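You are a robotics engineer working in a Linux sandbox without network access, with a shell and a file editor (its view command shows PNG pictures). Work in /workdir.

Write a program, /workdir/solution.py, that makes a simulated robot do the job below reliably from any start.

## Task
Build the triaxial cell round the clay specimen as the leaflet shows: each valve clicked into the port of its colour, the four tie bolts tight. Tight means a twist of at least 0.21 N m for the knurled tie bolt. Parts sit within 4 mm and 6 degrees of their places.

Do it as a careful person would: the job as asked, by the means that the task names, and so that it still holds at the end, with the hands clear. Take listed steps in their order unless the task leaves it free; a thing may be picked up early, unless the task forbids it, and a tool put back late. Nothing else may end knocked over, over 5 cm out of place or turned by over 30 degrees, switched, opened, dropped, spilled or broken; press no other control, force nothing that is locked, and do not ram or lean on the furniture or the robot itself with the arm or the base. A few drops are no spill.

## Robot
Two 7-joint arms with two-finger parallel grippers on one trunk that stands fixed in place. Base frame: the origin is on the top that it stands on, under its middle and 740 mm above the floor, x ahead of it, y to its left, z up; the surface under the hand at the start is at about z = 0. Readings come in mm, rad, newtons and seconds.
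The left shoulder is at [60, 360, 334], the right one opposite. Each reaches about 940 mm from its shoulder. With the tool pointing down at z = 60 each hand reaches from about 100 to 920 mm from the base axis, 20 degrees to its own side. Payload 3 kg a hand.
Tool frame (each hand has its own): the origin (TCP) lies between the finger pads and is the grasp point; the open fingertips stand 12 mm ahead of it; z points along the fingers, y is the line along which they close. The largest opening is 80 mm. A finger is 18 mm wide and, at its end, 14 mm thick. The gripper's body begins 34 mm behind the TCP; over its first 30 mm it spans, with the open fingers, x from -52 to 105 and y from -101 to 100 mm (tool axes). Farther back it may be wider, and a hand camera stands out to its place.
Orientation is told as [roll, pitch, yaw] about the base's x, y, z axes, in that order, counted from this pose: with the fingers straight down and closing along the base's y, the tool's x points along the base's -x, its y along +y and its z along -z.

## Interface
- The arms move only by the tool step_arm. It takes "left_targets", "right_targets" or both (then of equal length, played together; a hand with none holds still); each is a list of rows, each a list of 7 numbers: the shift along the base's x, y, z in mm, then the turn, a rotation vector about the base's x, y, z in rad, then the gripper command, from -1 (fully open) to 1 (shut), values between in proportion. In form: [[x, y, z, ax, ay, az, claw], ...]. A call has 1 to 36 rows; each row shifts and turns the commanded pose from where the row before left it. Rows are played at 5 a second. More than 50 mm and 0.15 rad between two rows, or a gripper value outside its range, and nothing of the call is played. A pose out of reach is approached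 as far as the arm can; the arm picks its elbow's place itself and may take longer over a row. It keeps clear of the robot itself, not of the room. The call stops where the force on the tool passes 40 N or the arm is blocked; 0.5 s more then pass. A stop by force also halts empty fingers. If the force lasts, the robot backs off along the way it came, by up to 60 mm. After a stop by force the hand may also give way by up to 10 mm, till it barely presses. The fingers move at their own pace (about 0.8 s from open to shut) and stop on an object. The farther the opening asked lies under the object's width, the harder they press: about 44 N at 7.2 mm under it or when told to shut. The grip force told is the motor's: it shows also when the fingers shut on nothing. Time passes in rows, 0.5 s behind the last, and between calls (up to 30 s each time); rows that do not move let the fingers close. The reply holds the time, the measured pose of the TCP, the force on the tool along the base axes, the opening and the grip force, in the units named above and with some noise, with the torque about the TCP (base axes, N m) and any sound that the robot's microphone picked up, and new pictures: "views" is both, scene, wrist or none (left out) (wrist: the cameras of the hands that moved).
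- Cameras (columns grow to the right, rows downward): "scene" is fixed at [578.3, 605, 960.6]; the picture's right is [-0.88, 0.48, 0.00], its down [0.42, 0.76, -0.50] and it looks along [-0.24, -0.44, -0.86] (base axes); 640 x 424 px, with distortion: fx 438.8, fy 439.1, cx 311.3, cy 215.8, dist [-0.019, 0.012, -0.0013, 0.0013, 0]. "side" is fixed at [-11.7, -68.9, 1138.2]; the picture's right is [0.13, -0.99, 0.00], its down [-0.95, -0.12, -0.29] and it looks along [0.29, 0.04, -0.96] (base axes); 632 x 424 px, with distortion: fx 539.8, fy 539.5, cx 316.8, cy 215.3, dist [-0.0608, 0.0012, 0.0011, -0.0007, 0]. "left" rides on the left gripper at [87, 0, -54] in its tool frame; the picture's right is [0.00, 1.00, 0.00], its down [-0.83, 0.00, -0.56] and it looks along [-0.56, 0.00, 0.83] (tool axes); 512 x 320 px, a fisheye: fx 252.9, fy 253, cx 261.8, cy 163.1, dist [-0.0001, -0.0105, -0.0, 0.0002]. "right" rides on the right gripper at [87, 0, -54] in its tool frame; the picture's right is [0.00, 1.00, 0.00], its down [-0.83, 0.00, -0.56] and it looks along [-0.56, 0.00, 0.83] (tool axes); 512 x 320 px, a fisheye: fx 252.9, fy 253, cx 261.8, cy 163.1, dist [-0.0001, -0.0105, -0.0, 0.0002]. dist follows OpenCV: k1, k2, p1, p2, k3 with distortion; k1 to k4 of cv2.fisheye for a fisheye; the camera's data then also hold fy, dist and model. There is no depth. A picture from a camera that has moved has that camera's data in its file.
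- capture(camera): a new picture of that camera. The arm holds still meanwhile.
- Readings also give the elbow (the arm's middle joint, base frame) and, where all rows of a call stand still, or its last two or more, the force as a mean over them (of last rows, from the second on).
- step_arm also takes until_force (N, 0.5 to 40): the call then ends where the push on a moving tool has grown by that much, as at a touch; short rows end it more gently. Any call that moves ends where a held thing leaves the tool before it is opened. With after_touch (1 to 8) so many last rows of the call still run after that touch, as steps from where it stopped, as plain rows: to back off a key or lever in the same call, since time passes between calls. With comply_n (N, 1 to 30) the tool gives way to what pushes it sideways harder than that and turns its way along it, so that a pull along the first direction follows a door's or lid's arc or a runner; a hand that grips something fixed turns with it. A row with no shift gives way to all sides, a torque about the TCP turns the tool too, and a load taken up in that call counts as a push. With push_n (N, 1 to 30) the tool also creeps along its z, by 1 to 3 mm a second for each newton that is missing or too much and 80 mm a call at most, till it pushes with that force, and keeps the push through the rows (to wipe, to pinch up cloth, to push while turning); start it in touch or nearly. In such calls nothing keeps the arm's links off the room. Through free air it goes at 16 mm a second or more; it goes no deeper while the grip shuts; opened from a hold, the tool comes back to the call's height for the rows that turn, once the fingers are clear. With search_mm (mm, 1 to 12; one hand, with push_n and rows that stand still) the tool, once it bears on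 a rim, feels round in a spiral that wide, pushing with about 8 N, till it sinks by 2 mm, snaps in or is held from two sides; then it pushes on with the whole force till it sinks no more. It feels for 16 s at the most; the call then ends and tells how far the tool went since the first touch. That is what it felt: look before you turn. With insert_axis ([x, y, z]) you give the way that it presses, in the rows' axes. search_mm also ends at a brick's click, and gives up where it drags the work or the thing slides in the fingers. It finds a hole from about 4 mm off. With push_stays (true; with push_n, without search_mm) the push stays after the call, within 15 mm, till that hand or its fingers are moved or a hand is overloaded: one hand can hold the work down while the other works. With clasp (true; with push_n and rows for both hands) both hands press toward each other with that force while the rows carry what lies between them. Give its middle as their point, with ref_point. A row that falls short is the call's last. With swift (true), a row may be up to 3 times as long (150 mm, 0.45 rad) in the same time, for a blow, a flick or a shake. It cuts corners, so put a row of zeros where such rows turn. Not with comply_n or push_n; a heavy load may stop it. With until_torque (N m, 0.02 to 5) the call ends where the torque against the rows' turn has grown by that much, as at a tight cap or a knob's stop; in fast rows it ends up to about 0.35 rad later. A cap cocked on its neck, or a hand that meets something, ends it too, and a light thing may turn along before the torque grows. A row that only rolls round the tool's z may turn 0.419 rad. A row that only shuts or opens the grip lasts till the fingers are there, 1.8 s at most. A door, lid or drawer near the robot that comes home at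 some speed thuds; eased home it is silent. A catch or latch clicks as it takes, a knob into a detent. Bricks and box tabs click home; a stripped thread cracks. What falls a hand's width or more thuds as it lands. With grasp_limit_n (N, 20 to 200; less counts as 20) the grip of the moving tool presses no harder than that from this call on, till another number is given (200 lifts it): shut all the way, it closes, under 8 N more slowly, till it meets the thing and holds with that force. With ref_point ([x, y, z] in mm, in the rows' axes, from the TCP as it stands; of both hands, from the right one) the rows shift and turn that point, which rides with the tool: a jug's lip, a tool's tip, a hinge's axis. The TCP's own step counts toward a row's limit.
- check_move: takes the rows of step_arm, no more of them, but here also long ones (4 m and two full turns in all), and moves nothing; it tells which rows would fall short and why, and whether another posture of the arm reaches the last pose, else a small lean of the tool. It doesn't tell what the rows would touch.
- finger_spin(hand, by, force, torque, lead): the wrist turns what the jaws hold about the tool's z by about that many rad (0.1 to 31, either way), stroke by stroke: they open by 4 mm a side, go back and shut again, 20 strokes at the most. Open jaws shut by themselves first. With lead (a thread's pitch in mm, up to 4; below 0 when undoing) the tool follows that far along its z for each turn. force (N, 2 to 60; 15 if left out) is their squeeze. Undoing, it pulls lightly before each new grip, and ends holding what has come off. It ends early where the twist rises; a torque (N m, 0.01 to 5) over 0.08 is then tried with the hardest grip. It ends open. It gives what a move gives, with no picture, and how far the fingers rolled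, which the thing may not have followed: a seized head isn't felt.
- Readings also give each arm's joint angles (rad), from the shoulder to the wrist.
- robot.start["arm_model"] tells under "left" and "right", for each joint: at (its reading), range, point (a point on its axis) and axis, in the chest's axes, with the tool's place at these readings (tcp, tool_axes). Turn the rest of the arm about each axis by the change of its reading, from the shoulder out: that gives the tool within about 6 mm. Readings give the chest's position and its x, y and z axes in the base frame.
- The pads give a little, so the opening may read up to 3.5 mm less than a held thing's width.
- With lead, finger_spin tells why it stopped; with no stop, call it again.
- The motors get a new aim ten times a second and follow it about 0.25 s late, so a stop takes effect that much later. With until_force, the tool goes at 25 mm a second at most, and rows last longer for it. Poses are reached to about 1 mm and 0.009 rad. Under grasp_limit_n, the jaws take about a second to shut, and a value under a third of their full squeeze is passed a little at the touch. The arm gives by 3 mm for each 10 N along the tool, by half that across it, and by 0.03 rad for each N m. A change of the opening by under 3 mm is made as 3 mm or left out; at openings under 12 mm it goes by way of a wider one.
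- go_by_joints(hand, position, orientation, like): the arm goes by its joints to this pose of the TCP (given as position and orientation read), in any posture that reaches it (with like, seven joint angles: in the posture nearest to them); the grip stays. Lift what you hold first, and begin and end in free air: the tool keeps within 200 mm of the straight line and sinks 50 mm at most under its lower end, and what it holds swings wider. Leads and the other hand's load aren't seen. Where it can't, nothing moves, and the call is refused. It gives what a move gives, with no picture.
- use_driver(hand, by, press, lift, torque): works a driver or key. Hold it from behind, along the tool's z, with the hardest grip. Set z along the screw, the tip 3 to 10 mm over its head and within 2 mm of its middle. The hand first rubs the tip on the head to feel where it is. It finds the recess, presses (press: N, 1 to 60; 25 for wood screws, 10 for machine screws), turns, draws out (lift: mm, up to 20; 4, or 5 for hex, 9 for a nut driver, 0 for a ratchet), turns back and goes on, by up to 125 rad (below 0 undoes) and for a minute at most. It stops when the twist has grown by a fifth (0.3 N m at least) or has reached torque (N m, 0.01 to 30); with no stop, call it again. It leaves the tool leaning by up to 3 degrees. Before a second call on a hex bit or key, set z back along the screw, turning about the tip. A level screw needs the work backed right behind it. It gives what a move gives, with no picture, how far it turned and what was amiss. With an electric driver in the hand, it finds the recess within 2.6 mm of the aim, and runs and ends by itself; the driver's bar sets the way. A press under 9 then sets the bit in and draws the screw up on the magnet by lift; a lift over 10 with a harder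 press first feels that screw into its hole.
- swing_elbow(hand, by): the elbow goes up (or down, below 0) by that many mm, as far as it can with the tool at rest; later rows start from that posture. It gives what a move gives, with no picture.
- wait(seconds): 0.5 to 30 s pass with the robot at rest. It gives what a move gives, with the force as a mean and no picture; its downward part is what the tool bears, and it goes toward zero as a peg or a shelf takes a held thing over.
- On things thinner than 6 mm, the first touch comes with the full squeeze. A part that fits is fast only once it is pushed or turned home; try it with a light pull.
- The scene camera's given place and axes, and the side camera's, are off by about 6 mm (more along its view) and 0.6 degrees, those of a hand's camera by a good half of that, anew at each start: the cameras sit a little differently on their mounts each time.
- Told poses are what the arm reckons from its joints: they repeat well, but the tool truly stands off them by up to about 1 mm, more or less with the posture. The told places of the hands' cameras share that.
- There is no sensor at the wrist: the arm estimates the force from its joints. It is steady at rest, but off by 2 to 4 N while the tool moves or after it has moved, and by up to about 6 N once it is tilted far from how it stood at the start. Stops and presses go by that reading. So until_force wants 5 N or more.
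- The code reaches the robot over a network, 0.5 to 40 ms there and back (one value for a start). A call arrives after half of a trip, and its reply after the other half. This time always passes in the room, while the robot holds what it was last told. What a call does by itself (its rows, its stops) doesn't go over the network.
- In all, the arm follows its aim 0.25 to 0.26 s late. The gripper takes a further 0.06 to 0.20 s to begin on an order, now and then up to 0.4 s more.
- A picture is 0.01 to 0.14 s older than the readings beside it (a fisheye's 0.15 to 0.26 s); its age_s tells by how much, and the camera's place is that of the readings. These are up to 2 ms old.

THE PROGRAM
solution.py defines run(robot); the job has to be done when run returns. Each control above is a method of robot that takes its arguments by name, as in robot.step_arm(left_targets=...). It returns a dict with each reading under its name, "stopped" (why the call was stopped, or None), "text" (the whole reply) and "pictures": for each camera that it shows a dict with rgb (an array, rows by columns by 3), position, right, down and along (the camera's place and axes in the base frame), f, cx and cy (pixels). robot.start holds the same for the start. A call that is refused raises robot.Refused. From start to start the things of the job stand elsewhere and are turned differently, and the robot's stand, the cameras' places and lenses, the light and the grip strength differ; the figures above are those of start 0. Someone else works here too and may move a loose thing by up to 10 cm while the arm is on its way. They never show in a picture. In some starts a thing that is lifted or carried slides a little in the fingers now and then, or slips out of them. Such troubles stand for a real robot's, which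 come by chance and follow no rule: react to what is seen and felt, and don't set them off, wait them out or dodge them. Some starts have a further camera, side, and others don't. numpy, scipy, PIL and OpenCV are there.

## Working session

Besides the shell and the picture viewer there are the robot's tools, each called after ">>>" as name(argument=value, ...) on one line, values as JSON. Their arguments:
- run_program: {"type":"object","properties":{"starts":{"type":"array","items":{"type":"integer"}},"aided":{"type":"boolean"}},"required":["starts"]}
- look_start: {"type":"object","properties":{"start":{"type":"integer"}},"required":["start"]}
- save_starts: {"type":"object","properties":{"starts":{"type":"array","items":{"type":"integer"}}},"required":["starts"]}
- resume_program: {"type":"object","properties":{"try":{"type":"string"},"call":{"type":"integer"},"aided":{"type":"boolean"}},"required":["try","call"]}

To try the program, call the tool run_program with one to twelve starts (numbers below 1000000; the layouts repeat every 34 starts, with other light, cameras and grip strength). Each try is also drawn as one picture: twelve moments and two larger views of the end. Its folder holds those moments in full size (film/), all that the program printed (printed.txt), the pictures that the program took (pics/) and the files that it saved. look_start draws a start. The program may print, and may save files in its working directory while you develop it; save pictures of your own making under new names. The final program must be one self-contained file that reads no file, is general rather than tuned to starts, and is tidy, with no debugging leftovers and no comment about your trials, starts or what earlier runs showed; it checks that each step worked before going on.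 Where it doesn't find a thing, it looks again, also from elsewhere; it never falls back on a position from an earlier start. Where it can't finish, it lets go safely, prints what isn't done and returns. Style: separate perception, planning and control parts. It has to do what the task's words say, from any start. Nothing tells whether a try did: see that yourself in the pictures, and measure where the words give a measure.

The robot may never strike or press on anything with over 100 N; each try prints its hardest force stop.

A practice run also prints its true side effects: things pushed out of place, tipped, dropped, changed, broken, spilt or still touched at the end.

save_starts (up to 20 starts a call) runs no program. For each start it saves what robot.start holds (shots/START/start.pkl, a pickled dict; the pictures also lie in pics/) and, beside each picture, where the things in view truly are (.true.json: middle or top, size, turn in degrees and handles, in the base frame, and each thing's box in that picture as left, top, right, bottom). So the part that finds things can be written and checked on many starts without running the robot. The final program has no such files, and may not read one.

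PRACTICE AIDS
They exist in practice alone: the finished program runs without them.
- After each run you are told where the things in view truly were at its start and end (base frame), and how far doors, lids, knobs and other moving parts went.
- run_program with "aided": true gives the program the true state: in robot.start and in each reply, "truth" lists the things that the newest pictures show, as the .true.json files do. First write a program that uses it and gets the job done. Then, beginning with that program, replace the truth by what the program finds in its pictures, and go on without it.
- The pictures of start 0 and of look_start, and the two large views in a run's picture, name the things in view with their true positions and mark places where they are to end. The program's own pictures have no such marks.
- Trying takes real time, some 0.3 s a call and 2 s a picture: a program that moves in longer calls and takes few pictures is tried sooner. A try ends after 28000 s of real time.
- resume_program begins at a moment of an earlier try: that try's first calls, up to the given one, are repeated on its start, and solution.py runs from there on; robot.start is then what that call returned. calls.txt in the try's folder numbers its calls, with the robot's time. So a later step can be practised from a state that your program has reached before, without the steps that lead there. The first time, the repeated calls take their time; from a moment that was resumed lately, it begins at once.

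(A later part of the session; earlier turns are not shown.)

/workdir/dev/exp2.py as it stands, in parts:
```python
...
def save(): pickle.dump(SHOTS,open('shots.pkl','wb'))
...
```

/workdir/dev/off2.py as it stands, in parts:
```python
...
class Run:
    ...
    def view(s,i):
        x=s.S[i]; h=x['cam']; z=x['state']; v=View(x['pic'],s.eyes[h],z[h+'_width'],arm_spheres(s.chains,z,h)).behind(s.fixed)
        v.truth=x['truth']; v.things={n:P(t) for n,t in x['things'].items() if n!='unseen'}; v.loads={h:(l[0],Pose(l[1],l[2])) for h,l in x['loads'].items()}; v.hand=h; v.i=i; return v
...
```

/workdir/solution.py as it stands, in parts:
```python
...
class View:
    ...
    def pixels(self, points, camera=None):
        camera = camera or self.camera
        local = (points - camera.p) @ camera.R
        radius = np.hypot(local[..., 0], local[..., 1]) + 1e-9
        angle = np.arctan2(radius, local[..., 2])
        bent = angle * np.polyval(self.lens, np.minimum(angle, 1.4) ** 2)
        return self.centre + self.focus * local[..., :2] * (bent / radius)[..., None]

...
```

```bash
cd /workdir && for s in 155 140 59 41 33; do echo "=== $s"; grep -E "^\[" runs/066_start$s/log.txt | grep -E "swing|laying_plan|let_go|dab|>>|== |  find " | grep -v "find .* None None" | cut -c1-175; done
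```

```text
=== 155
[ 215.8] == recover
[ 217.8] == put_away
[ 217.8] == set_aside
[ 217.8]    laying_plan left cost 4.7 at [317.46 -37.7   95.56]
[ 236.1]    let_go bolt 1 tcp z 96 tilt 1.05 at [ 359. -192.    4.] []
[ 237.4] == seek bolt 1
[ 267.9]    find bolt 1 [ 360.29 -200.48    5.78] err [ 0.2 -2.9  3.3] tilt 78.8/79
[ 305.1]    find bolt 1 [ 361.02 -197.6     1.66] err [ 0.7  0.1 -1.8] tilt 79.4/79
[ 330.0] == put_away
[ 330.0] == sight_rod
[ 338.0]    swing piston #36 q0.90 n44 was [  0.   0. 106.] now [  6.2   0.  105.9] applied [  6.6   0.  106.2] err [-0.1  0.2  0.7] tilt 2.7/3
[ 358.2]    dab in at [-0.32  0.07  0.  ]
[ 361.5]    let_go piston tcp z 113 tilt 0.05 at [ 313. -281.    6.] []
[ 374.9] == recover
[ 376.9] == put_away
[ 376.9] == set_aside
[ 376.9]    laying_plan left cost 1.5 at [216.3  -42.77  58.71]
[ 387.4]    let_go piston tcp z 59 tilt 1.05 at [136.   3.   6.] []
[ 388.7] == seek piston
[ 423.5]    find piston [257.27 190.98   3.24] err [ 44.9 246.7  35.9] tilt 47.8/90
[ 483.9]    find piston [181.3  194.35  16.17] err [-60.2 219.8  11.2] tilt 89.0/90
[ 483.9] >> Trouble: no hand has room at the piston.
[ 483.9] == recover
[ 505.7] == seek piston
[ 551.5]    find piston [224.4  294.46   6.  ] err [ 57.6 263.6   0. ] tilt 90.0/90
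[ 598.6]    find piston [130.4   69.59  24.  ] err [-110.4  102.5   18. ] tilt 90.0/90
[ 598.6]    find piston [221.5  303.22   6.  ] err [ 20.5 382.1   0. ] tilt 90.0/90
[ 665.6]    find piston [224.97 291.45  14.  ] err [ 58.6 260.7   8. ] tilt 90.0/90
[ 685.9]    find piston [187.58 192.67  14.  ] err [-53.9 218.1   8. ] tilt 90.0/90
[ 685.9] >> Trouble: no hand has room at the piston.
[ 685.9] == recover
[ 689.8] == seek piston
[ 740.5]    find piston [225.33 290.5    6.  ] err [ 58.7 259.7   0. ] tilt 90.0/90
[ 785.6]    find piston [188.56 186.18   6.  ] err [-52.9 211.5   0. ] tilt 90.0/90
[ 785.6] >> Trouble: no hand has room at the piston.
[ 819.4] == hand_over
[ 844.6]    let_go bolt 1 tcp z 259 tilt 0.50 at [ 329. -111.  153.] []
[ 847.3] == put_away
[ 847.3] == sight_rod
[ 858.8]    swing bolt 1 #67 q0.52 n85 was [ -0.1   0.  183.9] now [-40.5   0.  178.7] applied None err [ 6.  -0.2  4.8] tilt 13.7/14
[ 980.1] >> Trouble: the bolt 1 does not find its way in.
[ 980.1] == recover
[ 983.3] == put_away
[ 983.3] == sight_rod
[ 991.3]    swing bolt 1 #70 q0.52 n79 was [-41.5  -0.7 183.1] now [-34.5  -0.7 183.8] applied None err [ 1.2 -1.8  0.4] tilt 12.5/14
[1012.0]    dab in at [-0.3  -0.13  0.  ]
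[1015.3]    let_go bolt 1 tcp z 193 tilt 0.22 at [ 362. -285.    6.] []
[1017.0] == recover
[1025.7] >> done
=== 140
[ 243.0] == recover
[ 245.1] == put_away
[ 245.1] == set_aside
[ 245.1]    laying_plan left cost 7.0 at [ 442.4  -148.25  124.71]
[ 259.0]    let_go bolt 4 tcp z 124 tilt 0.85 at [ 512. -268.    3.] ['heard: thud']
[ 260.3] == seek bolt 4
[ 292.6]    find bolt 4 [ 516.29 -278.44    3.99] err [ 0.7 -1.3  0.7] tilt 86.6/87
[ 335.4]    find bolt 4 [ 515.99 -278.91    3.99] err [ 0.3 -1.8  0.7] tilt 86.6/87
[ 359.5] == put_away
[ 359.5] == sight_rod
[ 382.5]    swing piston #36 q0.88 n46 was [  0.   0. 106.] now [  8.7   0.  105.6] applied [  5.9   0.  106.1] err [ 0.5 -0.1  0.5] tilt 5.1/4
[ 408.0]    dab in at [ 0.32  0.25 -0.  ]
[ 411.2]    let_go piston tcp z 113 tilt 0.09 at [ 139. -201.    6.] ['heard: thud']
[ 423.7] == recover
[ 425.7] == put_away
[ 425.7] == set_aside
[ 425.7]    laying_plan left cost 3.0 at [230.91 -32.66  58.89]
[ 441.0]    let_go piston tcp z 58 tilt 1.05 at [ 208. -121.    5.] ['heard: thud']
[ 442.4] == seek piston
[ 474.7]    find piston [190.68 213.73  28.  ] err [ 27.8 275.3  22. ] tilt 90.0/90
[ 537.4]    find piston [234.62 -11.69   6.  ] err [-0.6  0.9  0. ] tilt 90.0/90
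[ 607.0]    find piston [226.19  -9.74   6.  ] err [-3.5  1.6  0. ] tilt 90.0/90
[ 607.0]    find piston [ 203.86 -123.89    6.  ] err [-0.9 -0.4  0. ] tilt 90.0/90
[ 660.6]    find piston [ 199.39 -122.72    6.  ] err [-6.   0.9  0. ] tilt 90.0/90
[ 700.4] == hand_over
[ 722.7]    let_go piston tcp z 283 tilt 0.50 at [330.  90. 254.] ['heard: thud']
[ 725.3] == put_away
[ 725.3] == sight_rod
[ 739.4]    swing piston #57 q0.96 n46 was [  0.1   0.  106.2] now [  2.7   0.  106.1] applied None err [-0.4 -0.3  3.6] tilt 2.4/3
[ 739.4] >> Trouble: the right hand has no room to fit the piston.
[ 739.4] == recover
[ 741.8] == put_away
[ 741.8] == sight_rod
[ 750.4]    swing piston #58 q0.95 n46 was [  2.7   0.  106.1] now [  2.8   0.  106.1] applied None err [-0.5 -0.2  3.6] tilt 2.4/3
[ 750.4] >> Trouble: the right hand has no room to fit the piston.
[ 750.4] == recover
[ 752.7] == put_away
[ 752.7] == sight_rod
[ 762.2]    swing piston #59 q0.94 n46 was [  2.8   0.  106.1] now [  2.7   0.  106.1] applied None err [-0.4 -0.3  3.6] tilt 2.4/3
[ 762.2] >> Trouble: the right hand has no room to fit the piston.
[ 783.0] == hand_over
[ 804.6]    let_go bolt 4 tcp z 260 tilt 0.45 at [331. 159. 206.] ['heard: thud', 'heard: thud, thud']
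[ 807.3] == put_away
[ 807.3] == sight_rod
[ 818.9]    swing bolt 4 #64 q0.80 n88 was [-71.6  -0.  169.9] now [-71.6   0.  169.9] applied None err [ 3.  -0.  -6.6] tilt 23.1/23
[ 818.9] >> Trouble: the right hand has no room to fit the bolt 4.
[ 818.9] == recover
[ 821.3] == put_away
[ 821.3] == sight_rod
[ 829.4]    swing bolt 4 #65 q0.87 n87 was [-71.6   0.  169.9] now [-71.4   0.  169.9] applied None err [ 2.7 -0.1 -6.6] tilt 23.2/23
[ 829.4] >> Trouble: the right hand has no room to fit the bolt 4.
[ 829.4] == recover
[ 831.8] == put_away
[ 831.8] == sight_rod
[ 841.1]    swing bolt 4 #66 q0.86 n86 was [-71.4   0.  169.9] now [-70.8   0.  170.3] applied None err [ 2.6 -0.  -6.7] tilt 22.9/23
[ 841.1] >> Trouble: the right hand has no room to fit the bolt 4.
=== 59
[ 221.3] == recover
[ 223.4] == put_away
[ 223.4] == set_aside
[ 223.4]    laying_plan right cost 0.7 at [ 132.39 -611.09   62.72]
[ 235.0]    let_go bolt 4 tcp z 62 tilt 1.25 at [ 256. -487.    4.] []
[ 236.3] == seek bolt 4
[ 249.7]    find bolt 4 [ 261.22 -483.72    3.99] err [2.3 1.4 0.7] tilt 86.6/87
[ 274.2]    find bolt 4 [ 260.36 -484.62    3.99] err [1.5 0.4 0.7] tilt 86.6/87
[ 291.5] == put_away
[ 291.5] == sight_rod
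[ 300.6]    swing piston #36 q0.82 n48 was [  0.   0. 106.] now [  7.9   0.  105.7] applied [  7.    0.  106.1] err [ 0.4 -0.1 -0.4] tilt 4.5/4
[ 399.9]    dab in at [-0.91  1.88  0.  ]
[ 403.2]    let_go piston tcp z 113 tilt 0.07 at [ 315. -584.    6.] []
[ 414.2] == recover
[ 416.2] == put_away
[ 416.2] == set_aside
[ 416.2]    laying_plan right cost 2.1 at [ 441.36 -386.49   58.22]
[ 429.5]    let_go piston tcp z 58 tilt 1.05 at [ 395. -466.    5.] []
[ 430.8] == seek piston
[ 448.1]    find piston [ 256.62 -483.82    6.  ] err [-208.3 -105.2    0. ] tilt 90.0/90
[ 501.2]    find piston [ 175.65 -565.39    6.  ] err [-206.6 -106.8    0. ] tilt 90.0/90
[ 535.9] >> Trouble: the jaws shut to 7 mm on the piston.
[ 535.9] == recover
[ 539.3] == seek piston
[ 554.0]    find piston [ 354.28 -530.14   56.  ] err [-12.6 -99.4  50. ] tilt 90.0/90
[ 594.4]    find piston [ 386.86 -470.69    5.05] err [-7.1 -3.4  4.7] tilt 84.4/90
[ 620.4] == hand_over
[ 643.5]    let_go piston tcp z 284 tilt 0.48 at [331. -92. 251.] []
[ 646.1] == put_away
[ 646.1] == sight_rod
[ 660.1]    swing piston #58 q0.87 n44 was [  0.  -0. 106.] now [ -2.2  -0.  105.9] applied None err [ 1.3 -0.1 -6.4] tilt 1.3/1
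[ 660.1] >> Trouble: the left hand has no room to fit the piston.
[ 660.1] == recover
[ 662.4] == put_away
[ 662.4] == sight_rod
[ 673.3]    swing piston #59 q0.90 n44 was [ -2.2  -0.  105.9] now [ -1.8  -0.  106. ] applied None err [ 1.4 -0.2 -6.4] tilt 0.7/1
[ 673.3] >> Trouble: the left hand has no room to fit the piston.
[ 695.8] == hand_over
[ 730.1]    let_go bolt 4 tcp z 263 tilt 0.53 at [ 330. -107.  141.] ['heard: thud']
[ 733.0] == put_away
[ 733.0] == sight_rod
[ 745.7]    swing bolt 4 #65 q0.54 n90 was [-37.1   0.  180.4] now [-93.    0.  159.6] applied None err [-2.8  0.4 -3.4] tilt 29.9/33
[ 745.7] >> Trouble: the left hand has no room to fit the bolt 4.
[ 745.7] == recover
[ 748.0] == put_away
[ 748.0] == sight_rod
[ 759.7]    swing bolt 4 #66 q0.95 n84 was [-93.    0.  159.6] now [-99.3   0.  155.1] applied None err [ 0.7  0.4 -1.2] tilt 32.5/33
[ 759.7] >> Trouble: the left hand has no room to fit the bolt 4.
[ 759.7] == recover
[ 762.1] == put_away
[ 762.1] == sight_rod
[ 770.7]    swing bolt 4 #67 q0.99 n84 was [-99.3   0.  155.1] now [-98.9   0.  154.9] applied None err [ 0.2  0.4 -1.1] tilt 32.6/33
[ 770.7] >> Trouble: the left hand has no room to fit the bolt 4.
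=== 41
[ 213.2] == recover
[ 215.3] == put_away
[ 215.3] == set_aside
[ 215.3]    laying_plan left cost 2.3 at [ 246.87 -121.37   95.52]
[ 232.1]    let_go bolt 4 tcp z 96 tilt 1.05 at [  88. -120.    4.] []
[ 233.5] == seek bolt 4
[ 273.4]    find bolt 4 [  79.81 -118.4    -7.96] err [ 0.  -0.4 -4.2] tilt 75.0/79
[ 305.9]    find bolt 4 [  78.25 -117.38   -0.13] err [-0.5 -0.1 -0.5] tilt 77.6/79
[ 324.2] == put_away
[ 324.2] == sight_rod
[ 335.6]    swing piston #36 q0.90 n47 was [  0.   0. 106.] now [  5.4   0.  105.8] applied [  6.4   0.  106. ] err [ 0.1 -1.4 -0.6] tilt 3.8/3
[ 359.2]    dab in at [ 0.1  -0.43  0.  ]
[ 362.4]    let_go piston tcp z 113 tilt 0.07 at [ 208. -235.    7.] []
[ 373.4] == recover
[ 375.4] == put_away
[ 375.4] == set_aside
[ 375.4]    laying_plan left cost 2.9 at [ 463.58 -160.34   58.67]
[ 390.0]    let_go piston tcp z 58 tilt 1.05 at [ 542. -206.    5.] []
[ 391.3] == seek piston
[ 423.1]    find piston [ 443.93 -151.99    6.  ] err [-2.6 -3.2  0. ] tilt 90.0/90
[ 474.5]    find piston [341.97 -96.5   24.  ] err [-145.3  138.3   18. ] tilt 90.0/90
[ 498.0]    find piston [ 624.7  -214.04    6.  ] err [-5.9  2.2  0. ] tilt 90.0/90
[ 516.2] == hand_over
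[ 535.7]    let_go piston tcp z 283 tilt 0.50 at [330.  93. 249.] []
[ 538.4] == put_away
[ 538.4] == sight_rod
[ 551.5]    swing piston #52 q0.83 n46 was [ -0.3  -0.  106.3] now [ -0.4   0.  106.3] applied None err [-0.6 -0.4  1.1] tilt 0.1/0
[ 551.5] >> Trouble: the right hand has no room to fit the piston.
[ 551.5] == recover
[ 553.8] == put_away
[ 553.8] == sight_rod
[ 564.8]    swing piston #53 q0.91 n46 was [ -0.4   0.  106.3] now [  0.4   0.  106.3] applied None err [-0.8 -0.4  1.1] tilt 0.5/0
[ 564.8] >> Trouble: the right hand has no room to fit the piston.
[ 564.8] == recover
[ 567.1] == put_away
[ 567.1] == sight_rod
[ 576.5]    swing piston #54 q0.88 n46 was [  0.4   0.  106.3] now [ -0.4   0.  106.3] applied None err [-0.5 -0.4  1.1] tilt 0.2/0
[ 576.5] >> Trouble: the right hand has no room to fit the piston.
[ 597.0] == hand_over
[ 624.5]    let_go bolt 4 tcp z 274 tilt 0.47 at [329. 149. 192.] ['heard: thud']
[ 627.1] == put_away
[ 627.1] == sight_rod
[ 638.6]    swing bolt 4 #59 q0.82 n88 was [-71.7   0.  169.9] now [-90.2   0.  161. ] applied None err [ 1.7  1.  -2.4] tilt 29.0/29
[ 658.5]    dab in at [-0.28 -0.07  0.  ]
[ 661.7]    let_go bolt 4 tcp z 188 tilt 0.50 at [ 255. -248.    6.] ['heard: thud']
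[ 663.4] == recover
[ 669.2] >> done
=== 33
[ 213.3] == recover
[ 215.4] == put_away
[ 215.4] == set_aside
[ 215.4]    laying_plan left cost 3.1 at [ 477.29 -169.02   95.34]
[ 229.2]    let_go bolt 4 tcp z 94 tilt 1.05 at [ 518. -324.    4.] []
[ 230.5] == seek bolt 4
[ 257.3]    find bolt 4 [ 507.   -340.67   -7.08] err [ 1.8 -2.5 -2.8] tilt 82.0/87
[ 294.7]    find bolt 4 [ 510.23 -336.98    3.99] err [2.8 0.7 0.7] tilt 86.6/87
[ 321.3] == put_away
[ 321.3] == sight_rod
[ 342.8]    swing piston #36 q0.81 n46 was [  0.   0. 106.] now [  6.6  -0.  105.6] applied [  6.6   0.  105.9] err [1.  0.1 0.2] tilt 4.9/4
[ 376.8]    dab in at [0.19 0.63 0.  ]
[ 380.2]    let_go piston tcp z 118 tilt 0.08 at [ 177. -249.   12.] []
[ 391.5] == recover
[ 393.6] == put_away
[ 393.6] == set_aside
[ 393.6]    laying_plan left cost 6.1 at [224.85 -53.78  44.39]
[ 403.9]    let_go piston tcp z 44 tilt 1.05 at [126. -53.   6.] []
[ 405.2] == seek piston
[ 448.1]    find piston [458.01 -57.6   24.  ] err [278.9  56.9   6. ] tilt 90.0/78
[ 504.4]    find piston [439.73 242.84  28.  ] err [205.2 301.2  10. ] tilt 90.0/78
[ 529.0]    find piston [442.41 253.34  28.  ] err [207.9 311.2  10. ] tilt 90.0/78
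[ 533.8]    find piston [434.51 248.08  28.  ] err [200.  306.2  10. ] tilt 90.0/78
[ 547.1] >> Trouble: the jaws shut to 0 mm on the piston.
[ 547.1] == recover
[ 550.5] == seek piston
[ 573.4]    find piston [452.23  56.91   6.  ] err [217.7 113.1 -12. ] tilt 90.0/78
[ 641.9]    find piston [ 212.61 -141.73   28.  ] err [ 92.9 -89.9  10. ] tilt 90.0/78
[ 641.9]    find piston [322.1   57.06  12.39] err [200.5 121.3   8. ] tilt 76.3/78
[ 698.4]    find piston [ 293.23 -145.95   28.  ] err [  59.8 -100.    10. ] tilt 90.0/78
[ 725.0]    find piston [ 304.65 -102.35   23.71] err [126.2  12.1   5.7] tilt 90.0/78
[ 743.0]    find piston [226.07 -54.67  23.71] err [-8.1 -4.1  5.7] tilt 90.0/78
[ 760.0]    find piston [ 206.8  -174.42   23.71] err [  86.2 -106.3    5.7] tilt 90.0/78
[ 760.0] >> Trouble: no hand has room at the piston.
[ 760.0] == recover
[ 764.1] == seek piston
[ 785.2]    find piston [335.64 -70.49   3.3 ] err [150.3  25.8  26.4] tilt 44.3/78
[ 847.5]    find piston [334.32 -62.72   6.  ] err [155.8  51.8 -12. ] tilt 90.0/78
[ 847.5] >> Trouble: no hand has room at the piston.
[ 886.5] == hand_over
[ 909.9]    let_go bolt 4 tcp z 262 tilt 0.47 at [ 331. -160.  208.] []
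[ 912.5] == put_away
[ 912.5] == sight_rod
[ 926.5]    swing bolt 4 #71 q0.82 n91 was [ -0.1   0.  184.2] now [  0.5   0.  184.2] applied None err [ 1.2  0.2 -0.5] tilt 0.4/1
[ 955.0]    dab in at [-0.69 -0.34 -0.  ]
[ 958.2]    let_go bolt 4 tcp z 190 tilt 0.01 at [ 226. -239.    6.] []
[ 959.9] == recover
[ 973.1] >> done
```

```bash
cd /workdir && cp tmp/src_064/../../runs/064_start140/solution.py solution.py && md5sum solution.py && cat src/d4_stock.py && cd dev && python3 - <<'E'
from off2 import *
from PIL import Image,ImageDraw
ims=[]
for s,t0 in((155,None),(33,None)):
    r=Run(f'066_start{s}')
    k=next(i for i,x in enumerate(r.S) if x['tag']=='view_from' and i>38)
    for i in range(k,k+3):
        v=r.view(i); im=Image.fromarray(v.rgb); d=ImageDraw.Draw(im)
        for t in v.truth:
            if 'loading' in t['name']: p=v.pixels(np.array(t['centre'],float)); d.ellipse([p[0]-14,p[1]-14,p[0]+14,p[1]+14],outline=(255,0,255))
        d.text((4,4),f'{s} #{i}',fill=(255,255,0)); ims.append(im)
W=Image.new('RGB',(512*3,320*2))
for k,im in enumerate(ims): W.paste(im,(512*(k%3),320*(k//3)))
W.save('/workdir/tmp/hang.png')
E
```

```text
d487b949b1aad3ec786b42af14c98b23  solution.py
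# ============================================================================
# Perception: what is where on the table
# ============================================================================

# Larger things come first, so that what they cover is not taken for a smaller one.
STOCK = ["leaflet", "base", "plate", "tray", "bolt rack", "valve stand", "ring", "stone 1", "stone 2", "specimen",
         *BOLTS, *VALVES, "chamber", "anvil", "cap"]
FLAT_THINGS = ["base", "plate", "tray", "valve stand", "bolt rack"]
TABLE_MIDDLE, TABLE_REACH = vec(330, 0, 0), (390, 700)


def nearest_rest(name, pose):
    """The way of resting that is most like that pose."""
    return min(look_of(name).rests[::-1], key=lambda rest: abs(rest.pose.axis[2] - pose.axis[2]))


def resting_as(name, pose):
    """The way of resting that is most like that pose, at its height."""
    rest = nearest_rest(name, pose)
    return rest._replace(pose=Pose(vec(rest.pose.p[:2], pose.p[2]), rest.pose.R))


def hiding_places(name, things, centre, reach):
    """Trials for a part that may have fallen over, and may lie on top of a flat thing or lean on it."""
    look = look_of(name)
    trials = [(rest, centre, reach) for rest in (*look.rests, *look.leanings)]
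    loose = [rest for rest in look.rests if rest.pose.axis[2] < 0.8 or rest.pose.p[2] == 0]
    for flat in FLAT_THINGS:
        if flat in things and flat != name and norm((things[flat].p - centre)[:2]) < np.max(reach) + 120:
            top = SHAPES[flat][0].at(things[flat])
            extent = np.abs(top.pose.R) @ top.half
            trials += [(rest._replace(pose=rest.pose.shifted((top.pose.p + extent) * EZ)), top.pose.p, extent[:2])
                       for rest in loose]
    return trials


def is_marked(views, name, pose):
    """Whether the pictures show a part's hallmark, if it has one, at that pose."""
    hallmark = look_of(name).hallmark
    return not hallmark or clue_values(views, hallmark, pose.p[None], pose.R[None])[0] > 0.6


def may_lie(views, name, pose, things):
    """Whether a part that seems to lie on its side shows its hallmark there, and runs through no other thing."""
    if kind_of(name) not in TURNED or abs(pose.axis[2]) > 0.8:
        return True
    core = pose(np.linspace(0, TURNED[kind_of(name)][-1][2], 20)[:, None] * EZ)
    others = [solid.at(place) for other, place in things.items() if other not in (name, "leaflet")
              for solid in opaque(other)]
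    return is_marked(views, name, pose) and all(solid.distance(core).min() > -3 for solid in others)


def find(views, name, things, trials, ruled_out=()):
    """Searches the pictures for a part by trials (rest, centre, reach); returns its pose or None."""
    look = look_of(name)
    taken = [*ruled_out, *(pose.p for other, pose in things.items() if other != name and look_of(other) is look)]
    best, most = None, look.least
    for rest, middle, extent in trials:
        leans = any(rest is leaning for leaning in look.leanings)
        for score, pose in search(views, rest, middle, extent, count=4):
            if score + 1 > 2 * most and all(norm(pose.p - p) > 15 for p in taken):
                fit = measure(views, name, pose, ASKEW if leans else ON_TABLE, reach=6 if leans else 4)
                merit = (score + fit.quality * min(fit.seen / 40, 1)) / 2 - rest.handicap
                if merit > most and may_lie(views, name, fit.pose, things):
                    best, most = fit.pose, merit
    return best and measure_around(views, name, best).pose


def confirmed(views, name, guesses):
    """The pose near one of the guesses that close pictures from several sides bear out best, or None."""
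    best, most = None, look_of(name).least - 0.05
    for guess, (spread, handicap) in itertools.product(guesses, ((ON_TABLE, 0.0), (ASKEW, 0.05))):
        fit = measure(views, name, guess, spread, reach=6)
        if fit.quality - handicap > most and is_marked(views, name, fit.pose):
            best, most = fit.pose, fit.quality - handicap
    return right_way_up(views, name, best) if best and name in STUBBY and abs(best.axis[2]) > 0.8 else best


def rod_in_rack(views, name, things):
    """A bolt's or the piston's pose if the pictures show it standing in a free hole of the rack, else None."""
    holes = things["bolt rack"](RACK_HOLES)
    others = [pose.p for other, pose in things.items() if other != name and kind_of(other) in RODS]
    fits = [measure(views, name, look_of(name).rests[0].pose.shifted(hole), IN_RACK, reach=9)
            for hole in holes if all(norm(hole - p) > 20 for p in others)]
    best = max(fits, key=lambda fit: fit.quality * min(fit.seen / 30, 1), default=None)
    return best.pose if best and best.quality > 0.58 and best.seen > 15 else None


def right_way_up(views, name, pose):
    """Tells by the hole in one face of a short part whether it stands upright or on its head; returns that pose."""
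    (radius, on_top), size = STUBBY[name], TURNED[name][0][2]
    top = pose(size / 2 * EZ) + size / 2 * EZ
    shows = clue_values(views, edge_clue([(radius, 0)], spacing=3), top[None], np.eye(3)[None])[0] > 0.4
    return Pose(top - size * EZ) if shows == on_top else Pose(top, turn(EY * np.pi))


def as_fallen(name, pose, last):
    """A lying part whose ends look alike: its top has fallen away from where it stood, or points the way it did."""
    if name not in REVERSIBLE or abs(pose.axis[2]) > 0.8:
        return pose
    topward = last.axis if abs(last.axis[2]) < 0.8 else (middle_of(name, pose) - last.p) * [1, 1, 0]
    return pose if dot(pose.axis, topward) > 0 else end_for_end(name, pose)


def settled(name, pose):
    """The rest on the table that a part comes to when it is let go at that pose."""
    rest = nearest_rest(name, pose).pose
    middle = SHAPES[kind_of(name)][0].pose.p
    yaw = bearing(pose.axis) if abs(rest.axis[2]) < 0.8 else pose.yaw - rest.yaw
    turned = Pose.flat([0, 0, 0], yaw) * rest
    return turned.shifted((pose(middle) - turned(middle)) * [1, 1, 0])


def take_stock(views):
    """The poses of all things that the pictures of the table show."""
    things = {}
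    for name in STOCK:
        pose = find(views, name, things, [(look_of(name).rests[0], TABLE_MIDDLE, TABLE_REACH)])
        if pose:
            things[name] = pose
            views = [view.behind(solids_of({name: pose})) for view in views]
    bolts = [things[name].p for name in BOLTS if name in things]
    if "bolt rack" in things and bolts:
        holes = things["bolt rack"](RACK_HOLES)
        things["piston"] = LOOKS["piston"].rests[0].pose.shifted(holes[cdist(holes, bolts).min(1).argmax()])
    return things
```

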